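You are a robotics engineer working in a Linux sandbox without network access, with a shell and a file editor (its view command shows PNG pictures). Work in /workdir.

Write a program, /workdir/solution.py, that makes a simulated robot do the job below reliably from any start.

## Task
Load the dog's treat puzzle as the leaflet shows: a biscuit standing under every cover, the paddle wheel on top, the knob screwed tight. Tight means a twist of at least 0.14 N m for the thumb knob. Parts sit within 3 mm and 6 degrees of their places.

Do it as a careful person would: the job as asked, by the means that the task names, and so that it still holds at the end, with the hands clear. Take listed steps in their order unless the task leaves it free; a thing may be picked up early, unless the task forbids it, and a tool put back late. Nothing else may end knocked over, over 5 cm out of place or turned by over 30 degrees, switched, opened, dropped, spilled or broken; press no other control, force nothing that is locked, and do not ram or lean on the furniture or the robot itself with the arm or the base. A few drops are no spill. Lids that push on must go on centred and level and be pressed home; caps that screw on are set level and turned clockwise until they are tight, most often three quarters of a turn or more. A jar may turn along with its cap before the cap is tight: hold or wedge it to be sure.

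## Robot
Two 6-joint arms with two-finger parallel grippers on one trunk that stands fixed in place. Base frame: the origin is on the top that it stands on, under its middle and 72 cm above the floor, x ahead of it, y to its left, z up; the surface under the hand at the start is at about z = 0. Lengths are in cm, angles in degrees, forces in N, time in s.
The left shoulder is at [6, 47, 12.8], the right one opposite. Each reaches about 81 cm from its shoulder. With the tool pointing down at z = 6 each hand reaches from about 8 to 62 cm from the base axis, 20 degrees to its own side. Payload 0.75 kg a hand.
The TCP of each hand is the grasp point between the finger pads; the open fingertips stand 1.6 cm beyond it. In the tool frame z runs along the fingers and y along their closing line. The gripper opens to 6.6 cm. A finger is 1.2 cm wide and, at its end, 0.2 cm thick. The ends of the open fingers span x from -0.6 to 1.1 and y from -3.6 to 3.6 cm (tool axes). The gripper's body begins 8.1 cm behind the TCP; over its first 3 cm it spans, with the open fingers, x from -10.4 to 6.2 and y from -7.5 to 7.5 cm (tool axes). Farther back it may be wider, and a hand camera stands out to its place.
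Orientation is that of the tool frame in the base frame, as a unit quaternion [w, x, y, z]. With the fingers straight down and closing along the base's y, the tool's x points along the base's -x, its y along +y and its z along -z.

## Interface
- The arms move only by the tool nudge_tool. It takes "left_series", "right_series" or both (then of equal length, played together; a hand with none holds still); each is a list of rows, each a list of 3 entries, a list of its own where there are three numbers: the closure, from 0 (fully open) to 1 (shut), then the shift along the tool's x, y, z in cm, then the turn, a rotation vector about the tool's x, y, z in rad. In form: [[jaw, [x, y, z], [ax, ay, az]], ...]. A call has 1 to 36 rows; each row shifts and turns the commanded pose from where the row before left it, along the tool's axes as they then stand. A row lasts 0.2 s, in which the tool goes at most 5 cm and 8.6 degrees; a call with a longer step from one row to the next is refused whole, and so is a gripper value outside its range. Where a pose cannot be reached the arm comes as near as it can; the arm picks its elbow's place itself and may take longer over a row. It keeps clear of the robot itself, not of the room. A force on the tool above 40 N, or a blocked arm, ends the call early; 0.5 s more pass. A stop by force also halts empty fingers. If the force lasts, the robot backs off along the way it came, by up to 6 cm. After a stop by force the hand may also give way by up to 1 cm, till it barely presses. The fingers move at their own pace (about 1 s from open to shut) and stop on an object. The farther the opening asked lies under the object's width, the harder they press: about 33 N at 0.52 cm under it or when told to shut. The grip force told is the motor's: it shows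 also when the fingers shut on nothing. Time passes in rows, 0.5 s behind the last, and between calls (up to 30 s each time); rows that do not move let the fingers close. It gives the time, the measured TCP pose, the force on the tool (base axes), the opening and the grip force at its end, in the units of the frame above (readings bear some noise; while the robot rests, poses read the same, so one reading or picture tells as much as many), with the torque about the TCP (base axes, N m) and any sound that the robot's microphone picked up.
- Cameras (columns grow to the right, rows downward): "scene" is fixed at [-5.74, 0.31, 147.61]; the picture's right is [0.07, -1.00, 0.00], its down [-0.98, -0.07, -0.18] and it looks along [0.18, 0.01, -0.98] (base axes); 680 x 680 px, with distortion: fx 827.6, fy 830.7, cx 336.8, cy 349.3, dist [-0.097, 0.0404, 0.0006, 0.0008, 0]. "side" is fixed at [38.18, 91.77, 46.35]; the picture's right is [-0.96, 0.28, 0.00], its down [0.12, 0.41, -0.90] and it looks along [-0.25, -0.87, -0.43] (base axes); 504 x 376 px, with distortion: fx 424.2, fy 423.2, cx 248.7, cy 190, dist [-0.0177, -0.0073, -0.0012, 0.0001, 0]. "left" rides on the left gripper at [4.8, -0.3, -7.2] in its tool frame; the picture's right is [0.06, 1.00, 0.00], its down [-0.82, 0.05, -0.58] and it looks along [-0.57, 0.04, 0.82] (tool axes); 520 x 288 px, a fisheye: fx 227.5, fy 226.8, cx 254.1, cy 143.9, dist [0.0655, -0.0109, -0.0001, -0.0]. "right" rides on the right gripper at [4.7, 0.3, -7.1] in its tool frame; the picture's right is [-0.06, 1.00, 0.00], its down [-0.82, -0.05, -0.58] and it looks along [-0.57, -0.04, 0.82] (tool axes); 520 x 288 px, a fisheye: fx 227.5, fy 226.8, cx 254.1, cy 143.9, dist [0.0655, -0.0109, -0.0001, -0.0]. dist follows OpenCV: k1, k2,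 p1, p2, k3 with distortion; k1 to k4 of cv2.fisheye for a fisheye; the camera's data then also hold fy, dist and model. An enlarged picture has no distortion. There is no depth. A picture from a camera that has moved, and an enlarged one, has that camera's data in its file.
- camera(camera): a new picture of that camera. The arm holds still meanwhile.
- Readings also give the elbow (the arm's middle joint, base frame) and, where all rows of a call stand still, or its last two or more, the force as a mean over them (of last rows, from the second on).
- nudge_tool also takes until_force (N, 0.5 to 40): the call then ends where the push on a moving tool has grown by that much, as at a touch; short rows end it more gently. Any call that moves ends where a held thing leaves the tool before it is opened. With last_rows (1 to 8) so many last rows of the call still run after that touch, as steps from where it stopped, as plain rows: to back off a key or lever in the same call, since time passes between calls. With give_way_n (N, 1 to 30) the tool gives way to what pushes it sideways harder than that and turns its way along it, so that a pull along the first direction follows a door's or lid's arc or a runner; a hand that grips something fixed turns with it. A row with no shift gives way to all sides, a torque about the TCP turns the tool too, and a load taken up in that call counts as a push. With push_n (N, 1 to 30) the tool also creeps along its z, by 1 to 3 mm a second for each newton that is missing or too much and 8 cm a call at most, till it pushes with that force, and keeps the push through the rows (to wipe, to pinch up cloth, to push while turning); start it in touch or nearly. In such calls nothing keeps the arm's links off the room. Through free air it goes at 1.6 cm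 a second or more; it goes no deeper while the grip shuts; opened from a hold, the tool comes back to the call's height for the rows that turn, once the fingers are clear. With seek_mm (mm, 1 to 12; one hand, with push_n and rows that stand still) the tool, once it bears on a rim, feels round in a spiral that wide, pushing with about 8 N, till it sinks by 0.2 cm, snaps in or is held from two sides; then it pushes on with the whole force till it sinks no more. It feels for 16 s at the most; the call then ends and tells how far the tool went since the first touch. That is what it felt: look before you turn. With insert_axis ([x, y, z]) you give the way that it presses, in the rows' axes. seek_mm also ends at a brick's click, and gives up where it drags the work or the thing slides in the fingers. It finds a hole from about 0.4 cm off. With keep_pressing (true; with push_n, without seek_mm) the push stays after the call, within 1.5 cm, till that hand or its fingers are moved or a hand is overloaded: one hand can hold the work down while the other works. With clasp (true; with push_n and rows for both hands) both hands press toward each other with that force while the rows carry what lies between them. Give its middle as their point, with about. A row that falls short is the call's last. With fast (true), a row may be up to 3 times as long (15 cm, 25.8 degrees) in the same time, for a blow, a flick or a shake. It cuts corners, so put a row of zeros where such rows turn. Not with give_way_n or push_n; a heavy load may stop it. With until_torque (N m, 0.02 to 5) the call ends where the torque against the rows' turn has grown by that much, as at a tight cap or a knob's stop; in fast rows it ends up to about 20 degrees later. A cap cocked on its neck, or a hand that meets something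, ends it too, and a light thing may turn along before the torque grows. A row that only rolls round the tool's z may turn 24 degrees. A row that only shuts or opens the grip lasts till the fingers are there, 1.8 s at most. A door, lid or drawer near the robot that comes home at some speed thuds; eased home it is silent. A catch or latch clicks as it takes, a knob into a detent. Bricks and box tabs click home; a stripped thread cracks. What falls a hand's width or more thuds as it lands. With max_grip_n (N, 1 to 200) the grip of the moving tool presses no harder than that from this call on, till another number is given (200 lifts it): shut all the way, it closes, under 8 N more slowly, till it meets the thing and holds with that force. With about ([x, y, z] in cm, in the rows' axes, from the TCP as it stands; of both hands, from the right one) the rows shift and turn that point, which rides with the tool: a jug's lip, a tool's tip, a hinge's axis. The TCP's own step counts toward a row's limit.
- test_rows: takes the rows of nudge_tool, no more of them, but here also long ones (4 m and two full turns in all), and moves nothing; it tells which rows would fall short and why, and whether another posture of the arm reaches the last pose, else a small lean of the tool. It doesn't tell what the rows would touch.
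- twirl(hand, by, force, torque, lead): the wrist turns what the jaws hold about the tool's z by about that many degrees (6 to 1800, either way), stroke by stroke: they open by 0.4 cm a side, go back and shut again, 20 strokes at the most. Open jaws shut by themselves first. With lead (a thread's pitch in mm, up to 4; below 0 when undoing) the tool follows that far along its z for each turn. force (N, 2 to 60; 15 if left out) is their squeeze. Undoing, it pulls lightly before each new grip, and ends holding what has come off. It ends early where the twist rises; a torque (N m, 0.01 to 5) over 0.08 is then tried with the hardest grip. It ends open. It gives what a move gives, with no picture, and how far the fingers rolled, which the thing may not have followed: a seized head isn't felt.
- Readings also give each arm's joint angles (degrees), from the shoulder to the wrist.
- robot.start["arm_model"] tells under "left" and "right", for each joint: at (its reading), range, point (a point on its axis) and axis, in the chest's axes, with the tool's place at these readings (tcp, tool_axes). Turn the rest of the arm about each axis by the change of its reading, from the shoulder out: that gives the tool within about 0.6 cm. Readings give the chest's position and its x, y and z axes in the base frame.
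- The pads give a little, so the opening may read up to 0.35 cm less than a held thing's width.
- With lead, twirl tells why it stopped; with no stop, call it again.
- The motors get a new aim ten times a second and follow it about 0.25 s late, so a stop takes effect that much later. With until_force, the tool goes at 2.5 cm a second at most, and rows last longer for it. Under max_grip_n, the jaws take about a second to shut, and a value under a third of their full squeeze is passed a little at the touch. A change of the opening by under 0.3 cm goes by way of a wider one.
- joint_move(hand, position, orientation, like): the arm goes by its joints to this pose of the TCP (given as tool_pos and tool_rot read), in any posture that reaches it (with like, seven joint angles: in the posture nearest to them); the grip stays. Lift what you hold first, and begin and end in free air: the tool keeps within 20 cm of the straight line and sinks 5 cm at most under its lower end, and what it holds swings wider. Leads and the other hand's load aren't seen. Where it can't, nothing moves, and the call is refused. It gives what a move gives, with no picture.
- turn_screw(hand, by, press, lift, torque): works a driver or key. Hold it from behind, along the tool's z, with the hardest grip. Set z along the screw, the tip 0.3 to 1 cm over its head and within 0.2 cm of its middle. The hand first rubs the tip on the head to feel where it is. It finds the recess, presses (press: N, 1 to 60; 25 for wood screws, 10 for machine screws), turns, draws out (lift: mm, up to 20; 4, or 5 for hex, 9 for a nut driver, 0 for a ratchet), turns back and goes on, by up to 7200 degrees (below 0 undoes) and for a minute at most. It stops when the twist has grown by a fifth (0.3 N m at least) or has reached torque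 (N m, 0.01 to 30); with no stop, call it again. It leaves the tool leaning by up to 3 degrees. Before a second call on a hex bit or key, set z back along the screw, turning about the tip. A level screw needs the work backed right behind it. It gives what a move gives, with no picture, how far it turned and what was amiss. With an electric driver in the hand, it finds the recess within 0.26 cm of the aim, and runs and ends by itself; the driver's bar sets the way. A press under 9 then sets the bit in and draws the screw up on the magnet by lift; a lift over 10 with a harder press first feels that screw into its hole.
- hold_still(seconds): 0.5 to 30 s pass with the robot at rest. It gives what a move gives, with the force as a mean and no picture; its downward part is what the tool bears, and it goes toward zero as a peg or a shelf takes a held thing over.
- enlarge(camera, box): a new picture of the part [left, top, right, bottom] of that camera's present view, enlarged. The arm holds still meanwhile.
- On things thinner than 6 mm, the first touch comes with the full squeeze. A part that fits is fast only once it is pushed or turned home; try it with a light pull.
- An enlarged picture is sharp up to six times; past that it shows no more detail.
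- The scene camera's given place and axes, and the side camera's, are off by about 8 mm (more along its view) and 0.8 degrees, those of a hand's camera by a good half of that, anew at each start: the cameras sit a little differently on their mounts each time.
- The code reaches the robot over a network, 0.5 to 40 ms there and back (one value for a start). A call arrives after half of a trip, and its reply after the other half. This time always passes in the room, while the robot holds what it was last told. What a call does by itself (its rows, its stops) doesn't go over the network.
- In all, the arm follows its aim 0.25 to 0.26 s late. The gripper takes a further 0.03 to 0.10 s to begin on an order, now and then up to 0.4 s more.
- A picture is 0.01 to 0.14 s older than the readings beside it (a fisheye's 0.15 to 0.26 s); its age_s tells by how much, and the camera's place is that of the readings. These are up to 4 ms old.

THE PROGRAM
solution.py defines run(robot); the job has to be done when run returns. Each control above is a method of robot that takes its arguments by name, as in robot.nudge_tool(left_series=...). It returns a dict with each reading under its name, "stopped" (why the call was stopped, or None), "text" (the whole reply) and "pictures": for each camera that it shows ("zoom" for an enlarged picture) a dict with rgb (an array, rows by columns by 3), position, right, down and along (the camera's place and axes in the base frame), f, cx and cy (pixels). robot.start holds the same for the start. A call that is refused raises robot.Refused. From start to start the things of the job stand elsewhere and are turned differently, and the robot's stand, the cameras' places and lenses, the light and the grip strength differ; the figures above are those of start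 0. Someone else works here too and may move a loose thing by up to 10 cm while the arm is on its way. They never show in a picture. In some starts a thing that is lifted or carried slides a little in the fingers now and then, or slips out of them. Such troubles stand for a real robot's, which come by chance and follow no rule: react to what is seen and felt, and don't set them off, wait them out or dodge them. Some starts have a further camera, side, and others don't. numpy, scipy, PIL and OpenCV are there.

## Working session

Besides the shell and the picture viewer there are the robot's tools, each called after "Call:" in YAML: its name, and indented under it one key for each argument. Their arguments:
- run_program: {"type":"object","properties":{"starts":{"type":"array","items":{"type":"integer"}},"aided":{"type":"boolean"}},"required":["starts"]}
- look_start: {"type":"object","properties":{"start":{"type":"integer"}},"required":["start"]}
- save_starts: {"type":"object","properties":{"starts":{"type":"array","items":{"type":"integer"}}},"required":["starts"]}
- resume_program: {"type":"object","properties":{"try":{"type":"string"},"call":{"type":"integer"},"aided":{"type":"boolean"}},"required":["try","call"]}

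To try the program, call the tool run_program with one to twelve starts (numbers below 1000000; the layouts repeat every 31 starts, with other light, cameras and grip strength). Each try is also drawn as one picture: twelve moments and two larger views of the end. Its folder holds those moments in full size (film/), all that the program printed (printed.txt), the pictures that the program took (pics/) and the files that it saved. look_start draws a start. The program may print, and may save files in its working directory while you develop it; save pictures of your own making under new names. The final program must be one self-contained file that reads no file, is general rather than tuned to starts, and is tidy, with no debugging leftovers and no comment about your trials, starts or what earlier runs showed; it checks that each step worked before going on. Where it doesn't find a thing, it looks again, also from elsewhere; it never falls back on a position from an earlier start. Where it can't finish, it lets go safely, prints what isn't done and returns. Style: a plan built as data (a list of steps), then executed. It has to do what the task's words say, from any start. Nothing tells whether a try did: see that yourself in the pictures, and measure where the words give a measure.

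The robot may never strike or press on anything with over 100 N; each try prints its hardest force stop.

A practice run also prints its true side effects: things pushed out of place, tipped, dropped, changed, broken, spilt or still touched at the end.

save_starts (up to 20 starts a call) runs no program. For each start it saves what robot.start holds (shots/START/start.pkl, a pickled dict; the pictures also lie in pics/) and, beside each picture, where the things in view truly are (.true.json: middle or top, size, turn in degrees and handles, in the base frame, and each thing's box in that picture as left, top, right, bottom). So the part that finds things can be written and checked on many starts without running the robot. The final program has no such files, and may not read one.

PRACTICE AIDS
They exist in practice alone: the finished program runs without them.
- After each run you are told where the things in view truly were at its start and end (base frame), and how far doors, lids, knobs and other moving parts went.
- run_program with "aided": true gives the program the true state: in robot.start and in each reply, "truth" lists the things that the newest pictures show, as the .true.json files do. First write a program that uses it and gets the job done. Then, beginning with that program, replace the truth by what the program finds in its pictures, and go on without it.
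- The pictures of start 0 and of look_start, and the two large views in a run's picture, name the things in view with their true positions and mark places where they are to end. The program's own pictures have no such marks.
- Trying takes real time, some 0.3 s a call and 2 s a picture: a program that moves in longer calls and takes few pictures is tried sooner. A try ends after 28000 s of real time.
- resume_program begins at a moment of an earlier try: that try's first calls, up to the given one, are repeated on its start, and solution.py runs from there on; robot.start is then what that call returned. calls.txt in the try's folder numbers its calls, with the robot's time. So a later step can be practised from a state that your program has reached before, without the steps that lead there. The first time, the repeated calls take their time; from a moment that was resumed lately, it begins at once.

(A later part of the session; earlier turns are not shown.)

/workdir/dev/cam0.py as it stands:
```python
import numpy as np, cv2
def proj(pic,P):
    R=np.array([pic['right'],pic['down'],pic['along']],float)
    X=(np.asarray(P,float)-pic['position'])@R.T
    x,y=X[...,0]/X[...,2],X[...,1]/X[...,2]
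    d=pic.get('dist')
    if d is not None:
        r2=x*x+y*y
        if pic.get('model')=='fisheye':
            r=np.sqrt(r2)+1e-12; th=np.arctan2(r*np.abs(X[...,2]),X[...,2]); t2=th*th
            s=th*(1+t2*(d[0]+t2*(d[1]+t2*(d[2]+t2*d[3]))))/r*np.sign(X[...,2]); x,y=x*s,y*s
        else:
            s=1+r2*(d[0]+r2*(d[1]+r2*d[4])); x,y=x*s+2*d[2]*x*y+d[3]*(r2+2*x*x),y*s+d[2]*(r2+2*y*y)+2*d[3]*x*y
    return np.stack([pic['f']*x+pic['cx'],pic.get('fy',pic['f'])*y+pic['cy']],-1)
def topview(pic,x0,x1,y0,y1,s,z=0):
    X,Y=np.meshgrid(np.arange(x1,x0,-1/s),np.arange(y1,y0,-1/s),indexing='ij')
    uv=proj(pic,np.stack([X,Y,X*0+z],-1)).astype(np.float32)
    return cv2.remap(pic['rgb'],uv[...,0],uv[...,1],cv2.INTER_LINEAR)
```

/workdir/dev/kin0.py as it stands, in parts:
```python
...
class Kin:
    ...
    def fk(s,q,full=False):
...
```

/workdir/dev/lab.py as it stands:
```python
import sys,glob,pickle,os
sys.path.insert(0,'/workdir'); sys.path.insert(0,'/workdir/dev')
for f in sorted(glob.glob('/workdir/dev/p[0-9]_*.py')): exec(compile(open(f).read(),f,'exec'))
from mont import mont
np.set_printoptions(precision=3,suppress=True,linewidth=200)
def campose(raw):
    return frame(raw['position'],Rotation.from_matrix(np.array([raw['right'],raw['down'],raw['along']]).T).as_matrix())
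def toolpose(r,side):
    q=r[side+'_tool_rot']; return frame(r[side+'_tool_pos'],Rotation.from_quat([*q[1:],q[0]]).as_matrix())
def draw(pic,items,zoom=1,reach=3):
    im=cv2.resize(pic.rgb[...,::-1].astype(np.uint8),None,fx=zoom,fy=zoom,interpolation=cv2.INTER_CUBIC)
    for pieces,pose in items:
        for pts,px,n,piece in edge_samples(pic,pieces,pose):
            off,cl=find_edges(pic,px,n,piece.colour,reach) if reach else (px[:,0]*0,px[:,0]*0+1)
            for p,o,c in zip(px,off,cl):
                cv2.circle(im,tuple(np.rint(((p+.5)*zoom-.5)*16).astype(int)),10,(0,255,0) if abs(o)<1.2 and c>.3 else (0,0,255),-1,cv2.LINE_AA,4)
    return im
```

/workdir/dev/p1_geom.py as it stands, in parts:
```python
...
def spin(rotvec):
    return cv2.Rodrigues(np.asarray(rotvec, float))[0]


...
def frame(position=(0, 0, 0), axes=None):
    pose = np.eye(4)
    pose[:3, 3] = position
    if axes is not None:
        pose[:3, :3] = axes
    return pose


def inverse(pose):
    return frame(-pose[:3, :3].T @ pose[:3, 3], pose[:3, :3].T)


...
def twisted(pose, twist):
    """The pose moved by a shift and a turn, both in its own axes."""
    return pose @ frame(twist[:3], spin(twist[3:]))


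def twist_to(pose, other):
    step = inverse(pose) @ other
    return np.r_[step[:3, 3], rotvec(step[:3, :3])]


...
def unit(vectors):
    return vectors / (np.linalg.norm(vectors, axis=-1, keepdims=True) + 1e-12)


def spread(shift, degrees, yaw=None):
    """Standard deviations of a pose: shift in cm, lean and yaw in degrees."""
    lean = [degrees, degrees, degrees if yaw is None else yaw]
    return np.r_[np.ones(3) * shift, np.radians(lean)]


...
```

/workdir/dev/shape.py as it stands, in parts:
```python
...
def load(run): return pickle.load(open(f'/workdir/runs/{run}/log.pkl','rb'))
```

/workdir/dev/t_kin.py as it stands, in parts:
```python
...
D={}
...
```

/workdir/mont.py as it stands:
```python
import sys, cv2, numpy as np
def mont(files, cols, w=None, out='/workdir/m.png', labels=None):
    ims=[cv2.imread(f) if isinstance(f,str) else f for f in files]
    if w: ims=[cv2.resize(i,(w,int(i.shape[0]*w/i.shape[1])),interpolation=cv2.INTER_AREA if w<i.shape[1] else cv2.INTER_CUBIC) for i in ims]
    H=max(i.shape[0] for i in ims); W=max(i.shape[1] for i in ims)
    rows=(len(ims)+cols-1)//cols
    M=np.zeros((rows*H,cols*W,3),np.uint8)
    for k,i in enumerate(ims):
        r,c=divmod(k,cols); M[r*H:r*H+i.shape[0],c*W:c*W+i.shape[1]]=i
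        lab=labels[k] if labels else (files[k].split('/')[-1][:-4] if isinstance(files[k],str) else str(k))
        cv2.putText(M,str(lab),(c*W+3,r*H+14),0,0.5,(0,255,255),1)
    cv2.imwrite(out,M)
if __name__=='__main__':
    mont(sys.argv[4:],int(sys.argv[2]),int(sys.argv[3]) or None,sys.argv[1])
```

```bash
cd /workdir; cat > dev/t_kin2.py <<'E'
from t_kin import *
def model(K,r,x,names):
    g=dict(zip(names,x)); G=lambda k:np.array([g.get(k+str(i),0) for i in range(6)])
    q=r['q']+G('off')+G('sag')*r['tau']+G('gain')*(r['q']-[55,15,75,0,90,0])+G('fr')*(r['qc']-r['q'])+G('pl')*np.tanh(r['tau']/.03)+G('sn')*np.sin(np.radians(r['q']))+G('cs')*np.cos(np.radians(r['q']))+G('dir')*np.tanh((r['qc']-r['q']+r['mid'])/.2)
    p,R,A,P,F=K.fk(q,True)
    p=p+G('len')[0]*unit(P[2]-P[1])+G('len')[1]*unit(P[3]-P[2])+G('len')[2]*unit(P[4]-P[3])
    T=frame(p,R)
    Mt=twisted(np.eye(4),G('m')*[1,1,1,.01745,.01745,.01745]); Bt=twisted(np.eye(4),G('b')*[1,1,1,.01745,.01745,.01745])
    e=twist_to(Bt@T@Mt,r['true']@frame(inverse(r['M'])[:3,3]*0)) 
    return np.r_[e[:3],np.degrees(e[3:])]
def N(k,idx): return [k+str(i) for i in idx]
sets={'off':N('off',range(6))+N('b',[0,1]),
 'off+m':N('off',range(6))+N('b',[0,1])+N('m',range(5)),
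 'off+m+z':N('off',range(6))+N('b',[0,1,2])+N('m',range(5)),
 '+sag':N('off',range(6))+N('b',[0,1,2])+N('m',range(5))+N('sag',[1,2,3,4]),
 '+sag+len':N('off',range(6))+N('b',[0,1,2])+N('m',range(5))+N('sag',[1,2,3,4])+N('len',[0,1]),
 '+sag+gain':N('off',range(6))+N('b',[0,1,2])+N('m',range(5))+N('sag',[1,2,3,4])+N('gain',range(6)),
 '+sag+fr':N('off',range(6))+N('b',[0,1,2])+N('m',range(5))+N('sag',[1,2,3,4])+N('fr',range(6)),
 '+sag+dir':N('off',range(6))+N('b',[0,1,2])+N('m',range(5))+N('sag',[1,2,3,4])+N('dir',range(6)),
 '+sag+pl':N('off',range(6))+N('b',[0,1,2])+N('m',range(5))+N('sag',[1,2,3,4])+N('pl',[3,4]),
 }
SIG=dict(off=3,b=.3,m=.4,sag=2,gain=.05,fr=1,pl=1,sn=2,cs=2,dir=1,len=.5)
if __name__=='__main__':
  for k,(K,B,rows) in D.items():
    mid=np.mean([r['q']-r['qc'] for r in rows],0)
    for r in rows: r['mid']=mid
  for name,names in sets.items():
    E=[];X=[]
    for k,(K,B,rows) in D.items():
        sg=np.array([SIG[n.rstrip('0123456789')] for n in names])
        f=lambda x:np.r_[np.concatenate([model(K,r,x,names)/[.05,.05,.05,.12,.12,.12] for r in rows]),x/sg]
        s=least_squares(f,np.zeros(len(names)),max_nfev=4); X.append(s.x); E+= [model(K,r,s.x,names) for r in rows]
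    print(name,np.std(E,0))
    if name in('off+m+z','+sag','+sag+fr'):
        print(names)
        for x in X: print('   ',x.round(2))
E
export OMP_NUM_THREADS=1 OPENBLAS_NUM_THREADS=1; time timeout 550 python3 dev/t_kin2.py
```

```text
off [0.072 0.07  0.096 0.225 0.228 0.191]
off+m [0.067 0.051 0.087 0.15  0.138 0.154]
off+m+z [0.038 0.044 0.078 0.146 0.131 0.137]
['off0', 'off1', 'off2', 'off3', 'off4', 'off5', 'b0', 'b1', 'b2', 'm0', 'm1', 'm2', 'm3', 'm4']
    [-0.49 -0.13 -0.03  0.75 -1.64 -0.44 -0.85 -0.08 -0.76  0.06 -0.   -0.12 -0.39  0.1 ]
    [-0.08 -0.12 -0.61  1.56  0.93 -2.2   0.39 -0.19 -0.85  0.06  0.1  -0.2   0.16 -0.32]
    [-1.45 -0.45  0.31  2.82 -0.39  1.51 -0.55 -0.16 -0.87  0.08  0.03 -0.17 -0.19 -0.16]
    [ 0.84  0.04 -0.16 -0.68 -1.08  1.13 -0.08 -0.3  -0.55  0.06  0.08 -0.07  0.05 -0.26]
    [ 0.94 -0.16  0.24 -2.41  1.25  0.89  0.69 -0.06 -0.63  0.04  0.03 -0.05  0.06 -0.3 ]
    [ 0.27  0.28 -0.4  -2.1   1.3  -0.61 -0.05  0.36 -0.76  0.05  0.06 -0.03  0.05 -0.3 ]
    [-0.66 -0.71  0.18  2.3   2.65  0.15  1.03  0.21 -0.88  0.07  0.04 -0.11 -0.02 -0.08]
    [ 0.82  0.52 -0.73 -2.57 -2.17 -1.74 -1.24  0.07 -0.83  0.11  0.05 -0.12  0.09 -0.6 ]
+sag [0.039 0.041 0.073 0.134 0.114 0.136]
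['off0', 'off1', 'off2', 'off3', 'off4', 'off5', 'b0', 'b1', 'b2', 'm0', 'm1', 'm2', 'm3', 'm4', 'sag1', 'sag2', 'sag3', 'sag4']
    [-0.56  0.29  0.72  0.75 -1.72 -0.52 -0.94 -0.04 -0.78  0.07  0.   -0.2  -0.39  0.12 -0.04 -0.24 -0.9  -0.01]
    [-0.08 -0.17 -0.42  1.56  0.94 -2.2   0.4  -0.17 -0.94  0.08  0.1  -0.28  0.16 -0.28  0.   -0.05 -0.32 -0.61]
    [-1.48 -0.08  1.75  2.8  -0.44  1.47 -0.61 -0.13 -0.97  0.1   0.03 -0.3  -0.19 -0.07 -0.04 -0.43 -0.9  -0.16]
    [ 0.83  0.29  0.08 -0.67 -1.13  1.12 -0.1  -0.33 -0.53  0.06  0.08 -0.08  0.06 -0.26 -0.03 -0.08 -0.16 -0.12]
    [ 0.93 -0.04  0.54 -2.41  1.22  0.88  0.67 -0.04 -0.63  0.04  0.03 -0.07  0.06 -0.3  -0.01 -0.09 -0.16  0.02]
    [ 0.32 -0.11  4.47 -2.12  1.34 -0.56  0.04  0.44 -0.98  0.06  0.06 -0.17  0.04 -0.27  0.02 -1.31  0.21  0.31]
    [-0.69 -0.41 -0.12  2.3   2.62  0.12  0.98  0.26 -0.87  0.07  0.04 -0.14 -0.03 -0.06 -0.03  0.05 -0.4  -0.05]
    [ 0.8   0.82  1.3  -2.57 -2.26 -1.76 -1.26  0.04 -0.84  0.12  0.05 -0.2   0.08 -0.6  -0.03 -0.56 -0.26 -0.35]
+sag+len [0.04  0.039 0.074 0.129 0.111 0.135]
+sag+gain [0.039 0.04  0.07  0.124 0.113 0.131]
+sag+fr [0.041 0.04  0.07  0.124 0.11  0.131]
['off0', 'off1', 'off2', 'off3', 'off4', 'off5', 'b0', 'b1', 'b2', 'm0', 'm1', 'm2', 'm3', 'm4', 'sag1', 'sag2', 'sag3', 'sag4', 'fr0', 'fr1', 'fr2', 'fr3', 'fr4', 'fr5']
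    [-0.55  0.34  0.61  0.79 -1.74 -0.51 -0.95 -0.02 -0.74  0.06  0.   -0.18 -0.39  0.12 -0.04 -0.22 -0.75  0.   -0.05 -0.07 -0.02 -0.15  0.07 -0.06]
    [-0.09 -0.19 -0.47  1.54  0.96 -2.17  0.4  -0.17 -0.94  0.07  0.1  -0.28  0.16 -0.29  0.   -0.03 -0.3  -0.56  0.03 -0.01 -0.02  0.07 -0.04  0.12]
    [-1.46 -0.07  2.1   2.84 -0.47  1.49 -0.59 -0.11 -0.94  0.11  0.03 -0.3  -0.19 -0.05 -0.04 -0.52 -0.82 -0.04 -0.08 -0.04 -0.06 -0.14 -0.15 -0.06]
    [ 0.83  0.32  0.12 -0.67 -1.12  1.1  -0.11 -0.33 -0.53  0.06  0.08 -0.09  0.06 -0.26 -0.03 -0.09 -0.18 -0.13 -0.02  0.02  0.02 -0.01  0.02 -0.08]
    [ 0.92 -0.01  0.37 -2.39  1.24  0.88  0.67 -0.04 -0.62  0.05  0.03 -0.06  0.05 -0.29 -0.01 -0.05 -0.19 -0.03 -0.01  0.01  0.04 -0.02  0.06  0.  ]
    [ 0.31 -0.14  4.56 -2.05  1.19 -0.58  0.05  0.45 -0.98  0.09  0.06 -0.21  0.03 -0.22  0.02 -1.31  0.05  0.06 -0.06 -0.08 -0.09 -0.12 -0.35 -0.14]
    [-0.7  -0.38  0.21  2.31  2.6   0.11  0.97  0.26 -0.86  0.07  0.04 -0.14 -0.04 -0.06 -0.03 -0.04 -0.36 -0.01 -0.07 -0.04 -0.02 -0.07 -0.02 -0.04]
    [ 0.79  0.84  1.28 -2.54 -2.3  -1.82 -1.28  0.04 -0.83  0.13  0.05 -0.21  0.08 -0.57 -0.04 -0.56 -0.27 -0.44  0.11 -0.02  0.01 -0.28 -0.05 -0.19]
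+sag+dir [0.041 0.04  0.07  0.128 0.112 0.131]
+sag+pl [0.04  0.042 0.073 0.133 0.113 0.136]
real	2m1.473s
user	2m1.065s
sys	0m0.201s
```

```bash
cd /workdir; cat > dev/room.py <<'E'
from lab import *
from cam0 import proj, topview
import json
def fixed(n,c):
    s=pickle.load(open(f'/workdir/shots/{n}/start.pkl','rb')); pic=dict(s['pictures'][c])
    T=[t for t in json.load(open(f'/workdir/shots/{n}/pics/000_{c}.true.json'))['things'] if 'box' in t and 'board' not in t['name'] and 'wheel' not in t['name']]
    P=np.array([t['centre'] for t in T]); U=np.array([[(t['box'][0]+t['box'][2])/2-.5,(t['box'][1]+t['box'][3])/2-.5] for t in T])
    R0=np.array([pic['right'],pic['down'],pic['along']]); p0=pic['position']
    def mk(x):
        R=spin(x[3:])@R0; return dict(pic,position=p0+x[:3],right=R[0],down=R[1],along=R[2])
    r=least_squares(lambda x:np.r_[(proj(mk(x),P)-U).ravel(),x/spread(.8,.8)],np.zeros(6),loss='cauchy'); return mk(r.x)
if __name__=='__main__':
    ims=[];lab=[]
    for n in (0,1,2,4,5,6,7,10,12,14,16,17):
        for c in ('scene',):
            pic=fixed(n,c)
            # rectify onto the plane z=0 near the wall and mark y lines
            im=topview(pic,-15,70,-72,50,3.2)[...,::-1].copy()
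            for y in (-55,-60): cv2.line(im,(int((50-y)*3.2),150),(int((50-y)*3.2),272),(0,255,0),1)
            for x in (45,50,55): cv2.line(im,(0,int((70-x)*3.2)),(400,int((70-x)*3.2)),(0,255,0),1)
            ims.append(im); lab.append(n)
    mont(ims,4,None,'/workdir/m.png',lab)
    ims=[]
    for n,c in ((4,'scene'),(4,'side'),(7,'scene'),(7,'side'),(0,'scene'),(0,'side')):
        pic=fixed(n,c); im=pic['rgb'][...,::-1].copy()
        for (y,z,col) in ((-55,10,(0,255,0)),(-55,20,(0,0,255)),(-60,10,(255,0,0)),(-60,20,(255,0,255))):
            uv=proj(pic,np.c_[np.linspace(10,50,9),np.full(9,y),np.full(9,z)])
            for u in uv: cv2.circle(im,tuple(int(a) for a in u),2,col,-1)
        c0=proj(pic,np.array([25,-58,15.])).astype(int); x0=np.clip(c0[0]-150,0,im.shape[1]-300); y0=np.clip(c0[1]-120,0,im.shape[0]-240)
        ims.append(im[y0:y0+240,x0:x0+300])
    mont(ims,3,450,'/workdir/m1.png')
E
timeout 200 python3 dev/room.py
```

```text
(no output)
```

View /workdir/m.png

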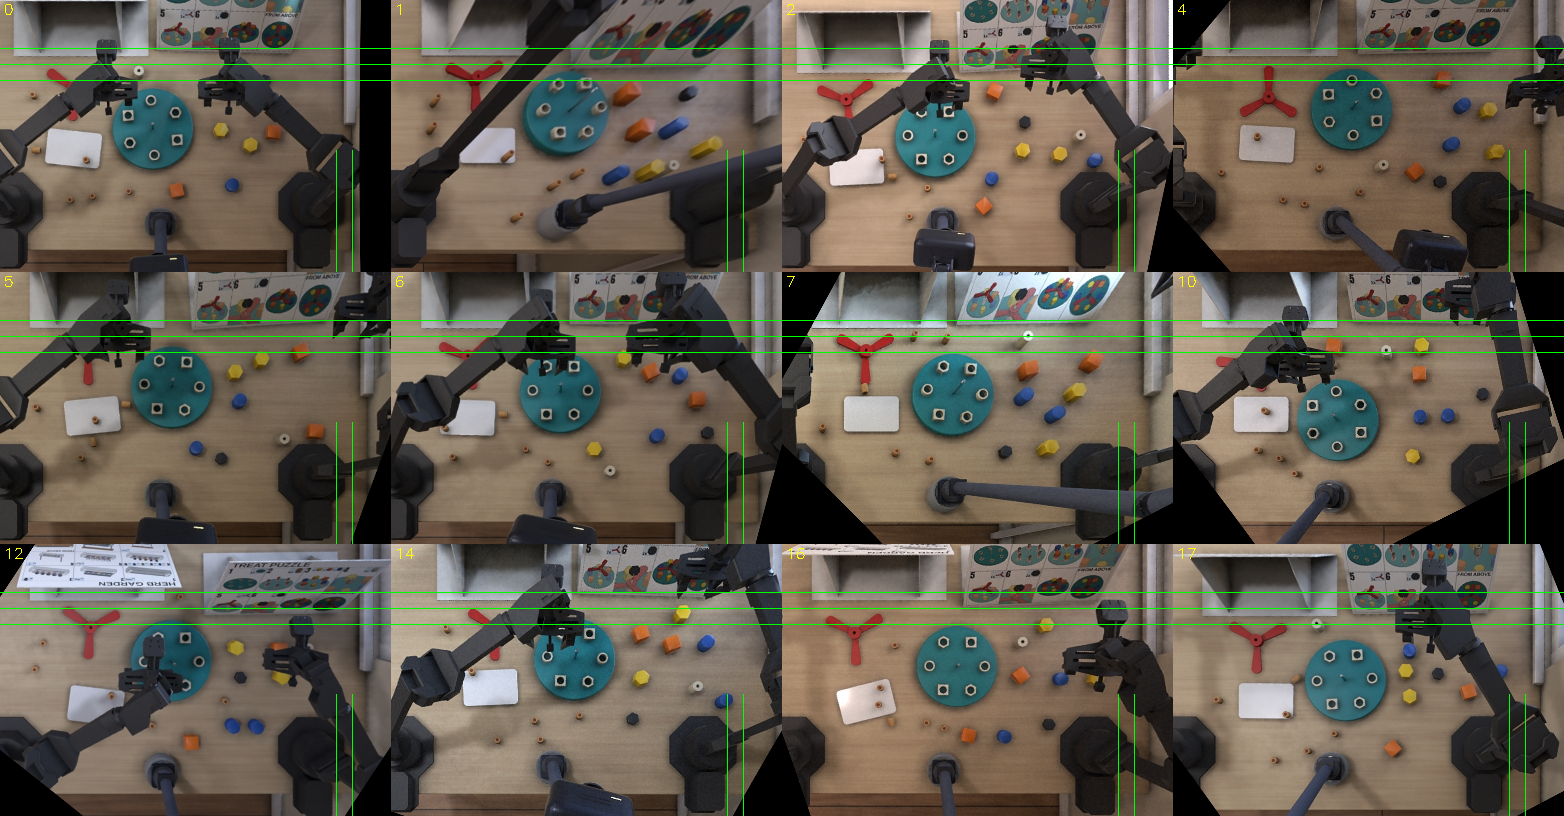

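View /workdir/m1.png

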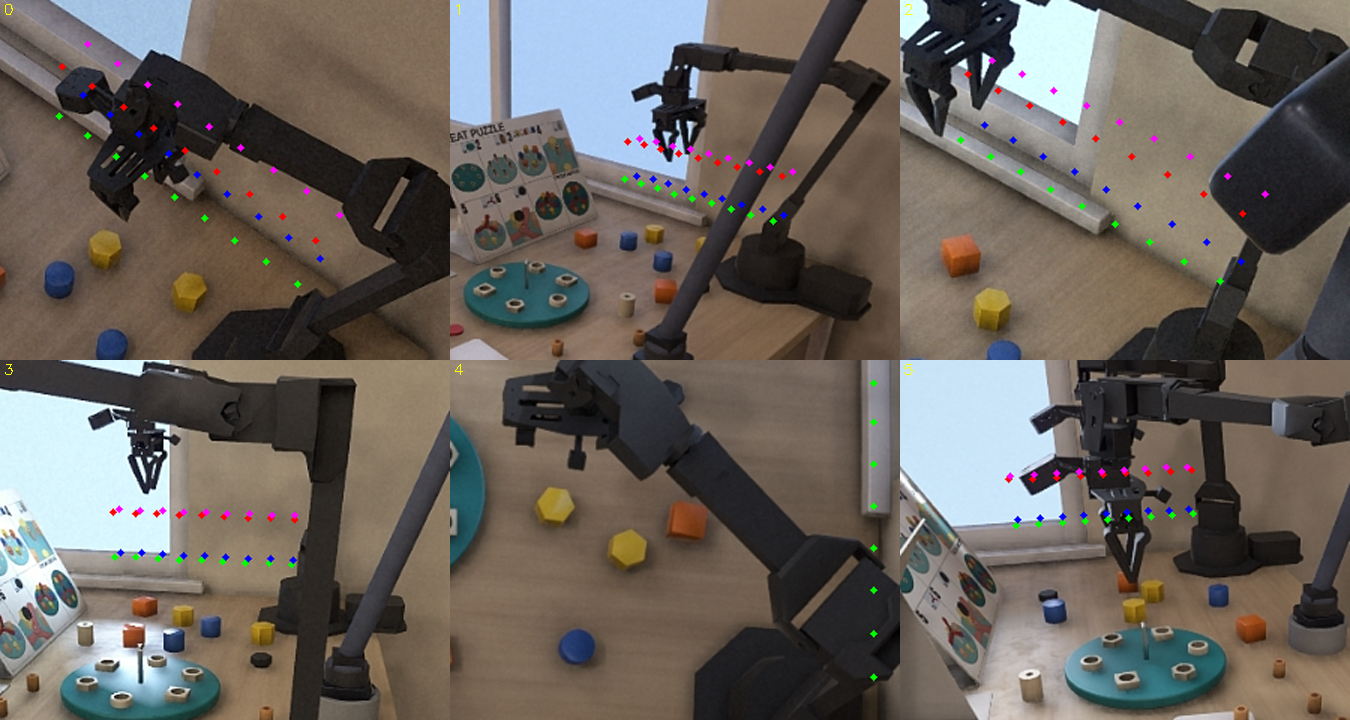

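```bash
cd /workdir; ls; ls dev runs; cat dev/p1_geom.py; cat dev/p3_vision.py
```

```text
dev
m.png
m0.png
m1.png
mont.py
pics
runs
shots
solution.py
start0
dev:
base0.py
cal0.pkl
cal3.pkl
cal4.pkl
cal6.pkl
cam0.py
kin0.py
lab.py
mock.py
p1_geom.py
p3_vision.py
room.py
shape.py
t_board.py
t_cal.py
t_finger.py
t_kin.py
t_kin2.py

runs:
002_start0
003_start0
004_start0
005_start0
005_start3
005_start4
005_start6
006_start0
006_start3
006_start4
006_start6
import itertools
from collections import namedtuple

import cv2
import numpy as np
from scipy.ndimage import gaussian_filter1d, map_coordinates
from scipy.optimize import least_squares, linear_sum_assignment
from scipy.spatial.transform import Rotation

# ---------------------------------------------------------------- geometry

UP = np.array([0.0, 0.0, 1.0])
DOWN = np.diag([-1.0, 1.0, -1.0])


def spin(rotvec):
    return cv2.Rodrigues(np.asarray(rotvec, float))[0]


def turn(axis, degrees):
    return spin(np.eye(3)["xyz".index(axis)] * np.radians(degrees))


def rotvec(matrix):
    return Rotation.from_matrix(matrix).as_rotvec()


def frame(position=(0, 0, 0), axes=None):
    pose = np.eye(4)
    pose[:3, 3] = position
    if axes is not None:
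        pose[:3, :3] = axes
    return pose


def inverse(pose):
    return frame(-pose[:3, :3].T @ pose[:3, 3], pose[:3, :3].T)


def apply(pose, points):
    return np.asarray(points, float) @ pose[:3, :3].T + pose[:3, 3]


def shifted(pose, offset):
    return frame(pose[:3, 3] + offset, pose[:3, :3])


def twisted(pose, twist):
    """The pose moved by a shift and a turn, both in its own axes."""
    return pose @ frame(twist[:3], spin(twist[3:]))


def twist_to(pose, other):
    step = inverse(pose) @ other
    return np.r_[step[:3, 3], rotvec(step[:3, :3])]


def yaw_of(pose):
    return np.degrees(np.arctan2(pose[1, 0], pose[0, 0]))


def tilt_of(pose):
    return np.degrees(np.arccos(np.clip(pose[2, 2], -1, 1)))


def wrap(degrees, period=360.0):
    return (degrees + period / 2) % period - period / 2


def unit(vectors):
    return vectors / (np.linalg.norm(vectors, axis=-1, keepdims=True) + 1e-12)


def spread(shift, degrees, yaw=None):
    """Standard deviations of a pose: shift in cm, lean and yaw in degrees."""
    lean = [degrees, degrees, degrees if yaw is None else yaw]
    return np.r_[np.ones(3) * shift, np.radians(lean)]


def ring(sides, half_width, z):
    """Corners of a regular polygon with a flat towards x; no sides is a circle."""
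    count = sides or 40
    angles = (np.arange(count) + 0.5) * 2 * np.pi / count
    radius = half_width / np.cos(np.pi / count)
    return np.c_[radius * np.cos(angles), radius * np.sin(angles), np.full(count, z)]


def prism(sides, half_width, bottom, top, bevel=0.0, foot_bevel=0.0):
    return np.vstack([ring(sides, half_width - foot_bevel, bottom), ring(sides, half_width, bottom + foot_bevel),
                      ring(sides, half_width, top - bevel), ring(sides, half_width - bevel, top)])

# ---------------------------------------------------------------- pictures

# Colours as log(red / green) and log(blue / green), relative to the table's wood.
HUES = {"teal": (-0.95, 0.22), "red": (0.94, 0.14), "orange": (0.46, -0.49), "yellow": (0.02, -0.89),
        "blue": (-0.51, 0.72), "tan": (0.2, -0.36), "core": (0.42, 0.14)}
WOOD = (0.13, -0.16, 4.84)


def ramp(values, low, high):
    return np.clip((values - low) / (high - low), 0, 1)


class Picture:
    """A camera picture with its lens; all points are in the camera's axes."""

    def __init__(self, raw, wood=WOOD):
        self.rgb = raw["rgb"].astype(np.float32)
        self.focal = np.array([raw["f"], raw.get("fy", raw["f"])])
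        self.centre = np.array([raw["cx"], raw["cy"]])
        self.fisheye = np.array(raw["dist"], float) if raw.get("model") == "fisheye" else None
        self.wood = np.array(wood)
        self.size = np.array(self.rgb.shape[1::-1])
        self.blocked = np.zeros(self.rgb.shape[:2], np.uint8)

    def pixels(self, points):
        side, depth = points[..., :2], points[..., 2:]
        if self.fisheye is None:
            return side / np.maximum(depth, 1e-3) * self.focal + self.centre
        radius = np.linalg.norm(side, axis=-1, keepdims=True) + 1e-9
        angle = np.minimum(np.arctan2(radius, depth), 1.5)
        bent = angle * np.polyval(np.r_[self.fisheye[::-1], 1], angle ** 2)
        return side * bent / radius * self.focal + self.centre

    def rays(self, pixels):
        side = (np.asarray(pixels, float) - self.centre) / self.focal
        if self.fisheye is None:
            return unit(np.concatenate([side, np.ones_like(side[..., :1])], -1))
        bent = np.linalg.norm(side, axis=-1, keepdims=True) + 1e-9
        angle = bent
        for _ in range(6):
            angle = bent / np.polyval(np.r_[self.fisheye[::-1], 1], angle ** 2)
        return np.concatenate([side / bent * np.sin(angle), np.cos(angle)], -1)

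    def colours(self, pixels):
        at = [pixels[..., 1], pixels[..., 0]]
        return np.stack([map_coordinates(self.rgb[..., c], at, order=1, mode="nearest") for c in range(3)], -1)

    def inside(self, pixels, border=2):
        return np.all((pixels >= border) & (pixels <= self.size - 1 - border), -1)

    def free(self, pixels, mask=None):
        """Which pixels lie in the picture and are not hidden."""
        at = np.clip(np.rint(pixels), 0, self.size - 1).astype(int)
        return self.inside(pixels) & ((self.blocked if mask is None else mask)[at[..., 1], at[..., 0]] == 0)

    def paint(self, mask, corners, margin=0.0):
        """Mark the outline of a convex body in a mask, wider by a margin in cm."""
        corners = corners[corners[:, 2] > 0.5]
        if len(corners) < 3:
            return
        points, _ = along(outline(corners), 0.3)
        polygon = np.clip(np.rint(self.pixels(points)), -4000, 4000).astype(np.int32)
        cv2.fillPoly(mask, [polygon], 1)
        if margin:
            width = 2 * margin * self.focal[0] / np.linalg.norm(corners, axis=1).mean()
            cv2.polylines(mask, [polygon], True, 1, int(max(2, round(width))))

    def tones(self, rgb):
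        """Hue (two values) and log brightness, relative to the wood."""
        log = np.log(rgb + 4)
        return (log[..., 0] - log[..., 1] - self.wood[0], log[..., 2] - log[..., 1] - self.wood[1],
                log.mean(-1) - self.wood[2])

    def likeness(self, colour, rgb):
        """How much each pixel looks like a named colour, from 0 to 1."""
        a, b, light = self.tones(rgb)
        if colour == "cream":
            return ramp(a, -0.55, -0.25) * ramp(-b, -0.5, -0.3)
        if colour == "ivory":
            return ramp(b - a + 0.35 * light, 0.04, 0.24)
        if colour == "black":
            return ramp(-light, 0.15, 0.6) * ramp(b - a, 0.05, 0.28) * ramp(a, -0.6, -0.4) * ramp(-b, -0.62, -0.48)
        if colour == "dark":
            return ramp(-light, -0.4, 1.6)
        if colour == "steel":
            return ramp(a, -0.65, -0.3)
        hue = np.array(HUES[colour])
        strength = np.hypot(*hue)
        along_hue = (a * hue[0] + b * hue[1]) / strength ** 2
        across = np.abs(a * hue[1] - b * hue[0]) / strength
        return ramp(along_hue, 0.22, 0.7) * ramp(-across / (0.1 + 0.25 * strength * np.maximum(along_hue, 0.3)), -1.6, -0.8)


def outline(corners):
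    """The corners of a convex body that form its silhouette, in order."""
    flat = corners[:, :2] / np.maximum(corners[:, 2:], 0.3)
    return corners[cv2.convexHull((flat * 1000).astype(np.float32), returnPoints=False)[:, 0]]


def along(loop, step):
    """Evenly spaced points on a closed polygon and the direction at each."""
    edges = np.roll(loop, -1, 0) - loop
    lengths = np.linalg.norm(edges, axis=1) + 1e-9
    ends = np.cumsum(lengths)
    count = int(np.clip(ends[-1] / step, 16, 400))
    at = (np.arange(count) + 0.5) * ends[-1] / count
    index = np.minimum(np.searchsorted(ends, at), len(loop) - 1)
    ahead = edges[index] / lengths[index, None]
    return loop[index] + ahead * (at - ends[index] + lengths[index])[:, None], ahead


# ---------------------------------------------------------------- fitting models to edges

# A convex body or, with a facing direction, a flat mark. A colour that begins
# with "-" surrounds the piece instead of filling it.
Piece = namedtuple("Piece", "corners colour weight facing", defaults=(1.0, None))
Fit = namedtuple("Fit", "pose seen share error")


def edge_samples(picture, pieces, pose):
    """The visible outline points of a model: position, pixel, outward normal, piece."""
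    hidden = picture.blocked.copy()
    placed = [apply(pose, piece.corners) for piece in pieces]
    nearness = [np.linalg.norm(corners.mean(0)) + 1e3 * (np.ptp(piece.corners[:, 0]) > 20) - 4 * (piece.facing is not None)
                for piece, corners in zip(pieces, placed)]
    heights = [-round(piece.corners[:, 2].max(), 1) for piece in pieces]
    samples = []
    for index in sorted(range(len(pieces)), key=lambda i: (heights[i], nearness[i])):
        piece, corners = pieces[index], placed[index]
        middle = corners.mean(0)
        if corners[:, 2].max() < 1 or (piece.facing is not None and (pose[:3, :3] @ piece.facing) @ unit(middle) > -0.25):
            continue
        if piece.colour:
            points, ahead = along(outline(corners), np.linalg.norm(middle) * 2.5 / (picture.focal[0] * 227) ** 0.5)
            pixels = picture.pixels(points)
            tangent = unit(picture.pixels(points + 0.01 * ahead) - pixels)
            normal = np.c_[tangent[:, 1], -tangent[:, 0]]
            keep = picture.free(pixels, hidden) & (points[:, 2] > 1)
            if keep.any():
                samples.append((points[keep], pixels[keep], normal[keep], piece))
        if piece.facing is None:
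            picture.paint(hidden, corners, 0.08)
    return samples


def find_edges(picture, pixels, normal, colour, reach):
    """Along each normal, the offset of the edge where the colour ends, and its clearness."""
    soft = 1.0 if picture.fisheye is not None else 1.4
    offsets = np.arange(-reach - 3 * soft, reach + 3 * soft + 0.1, 0.5)
    line = pixels[:, None] + offsets[None, :, None] * normal[:, None]
    tangent = np.c_[-normal[:, 1], normal[:, 0]][:, None]
    rgb = sum(picture.colours(line + k * soft * tangent) for k in (-1, 0, 1)) / 3
    like = picture.likeness(colour.lstrip("-"), rgb) * (-1 if colour[0] == "-" else 1)
    drop = -gaussian_filter1d(like, 2.4 * soft, axis=1, order=1, mode="nearest") * 6 * soft
    usable = picture.free(line) & (np.abs(offsets) <= reach)
    best = np.argmax(drop * usable * np.exp(-0.5 * (offsets / (0.8 * reach)) ** 2), 1)
    rows = np.arange(len(best))
    slope = np.linalg.norm(gaussian_filter1d(rgb, 1.4, axis=1, order=1, mode="nearest"), axis=2)
    near = np.abs(offsets - offsets[best][:, None]) <= 1.5 * soft
    peak = np.clip(np.argmax(slope * near, 1), 1, len(offsets) - 2)
    before, top, after = slope[rows, peak - 1], slope[rows, peak], slope[rows, peak + 1]
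    true_peak = (top >= before) & (top >= after)
    fine = offsets[peak] + 0.25 * np.clip((before - after) / np.minimum(before - 2 * top + after, -1e-6), -1, 1)
    clear = ramp(drop[rows, best] * usable[rows, best], 0.1, 0.4) * np.where(true_peak, 1, 0.4)
    return np.where(true_peak, fine, offsets[best]), clear


def match_edges(picture, pieces, pose, reach):
    """Pair a model's outline points with edges; None where too few are in view."""
    samples = edge_samples(picture, pieces, pose)
    if sum(len(sample[0]) for sample in samples) < 8:
        return None
    columns = []
    for points, pixels, normal, piece in samples:
        offset, clear = find_edges(picture, pixels, normal, piece.colour, reach)
        columns.append((apply(inverse(pose), points), pixels + offset[:, None] * normal, normal, clear,
                        np.full(len(clear), piece.weight)))
    return [np.concatenate(column) for column in zip(*columns)]


def fit_model(picture, pieces, guess, sigma, reach=0.6, start=None):
    """The pose of a model in the camera's axes, from its edges and a guess that is good to sigma."""
    pose = guess if start is None else start
    scale = picture.focal[0] / np.linalg.norm(pose[:3, 3])
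    fine = 2.0 if picture.fisheye is not None else 3.0
    for pixels_wide in np.geomspace(max(reach * scale, fine + 1), fine, 5):
        matches = match_edges(picture, pieces, pose, pixels_wide)
        if matches is None:
            return Fit(guess, 0, 0.0, 9.0)
        points, found, normal, clear, trust = matches
        for shrink in (0.7, 0.4, 0.25):
            def misfit(candidate):
                return np.sum((picture.pixels(apply(candidate, points)) - found) * normal, 1)
            error = misfit(pose)
            jacobian = np.array([(misfit(twisted(pose, 1e-4 * e)) - error) / 1e-4 for e in np.eye(6)]).T
            weight = trust * clear / (1 + (error / (shrink * pixels_wide)) ** 2) ** 2 / (0.6 * pixels_wide) ** 2
            normal_matrix = jacobian.T @ (jacobian * weight[:, None]) + np.diag(sigma ** -2.0)
            pull = twist_to(pose, guess) / sigma ** 2 - jacobian.T @ (weight * error)
            pose = twisted(pose, np.linalg.solve(normal_matrix, pull))
    error = misfit(pose)
    good = (np.abs(error) < 0.5 * fine) & (clear > 0.3)
    return Fit(pose, int(good.sum()), float(np.average(good, weights=trust)),
               float(np.sqrt(np.mean(error[good] ** 2))) if good.any() else 9.0)
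```

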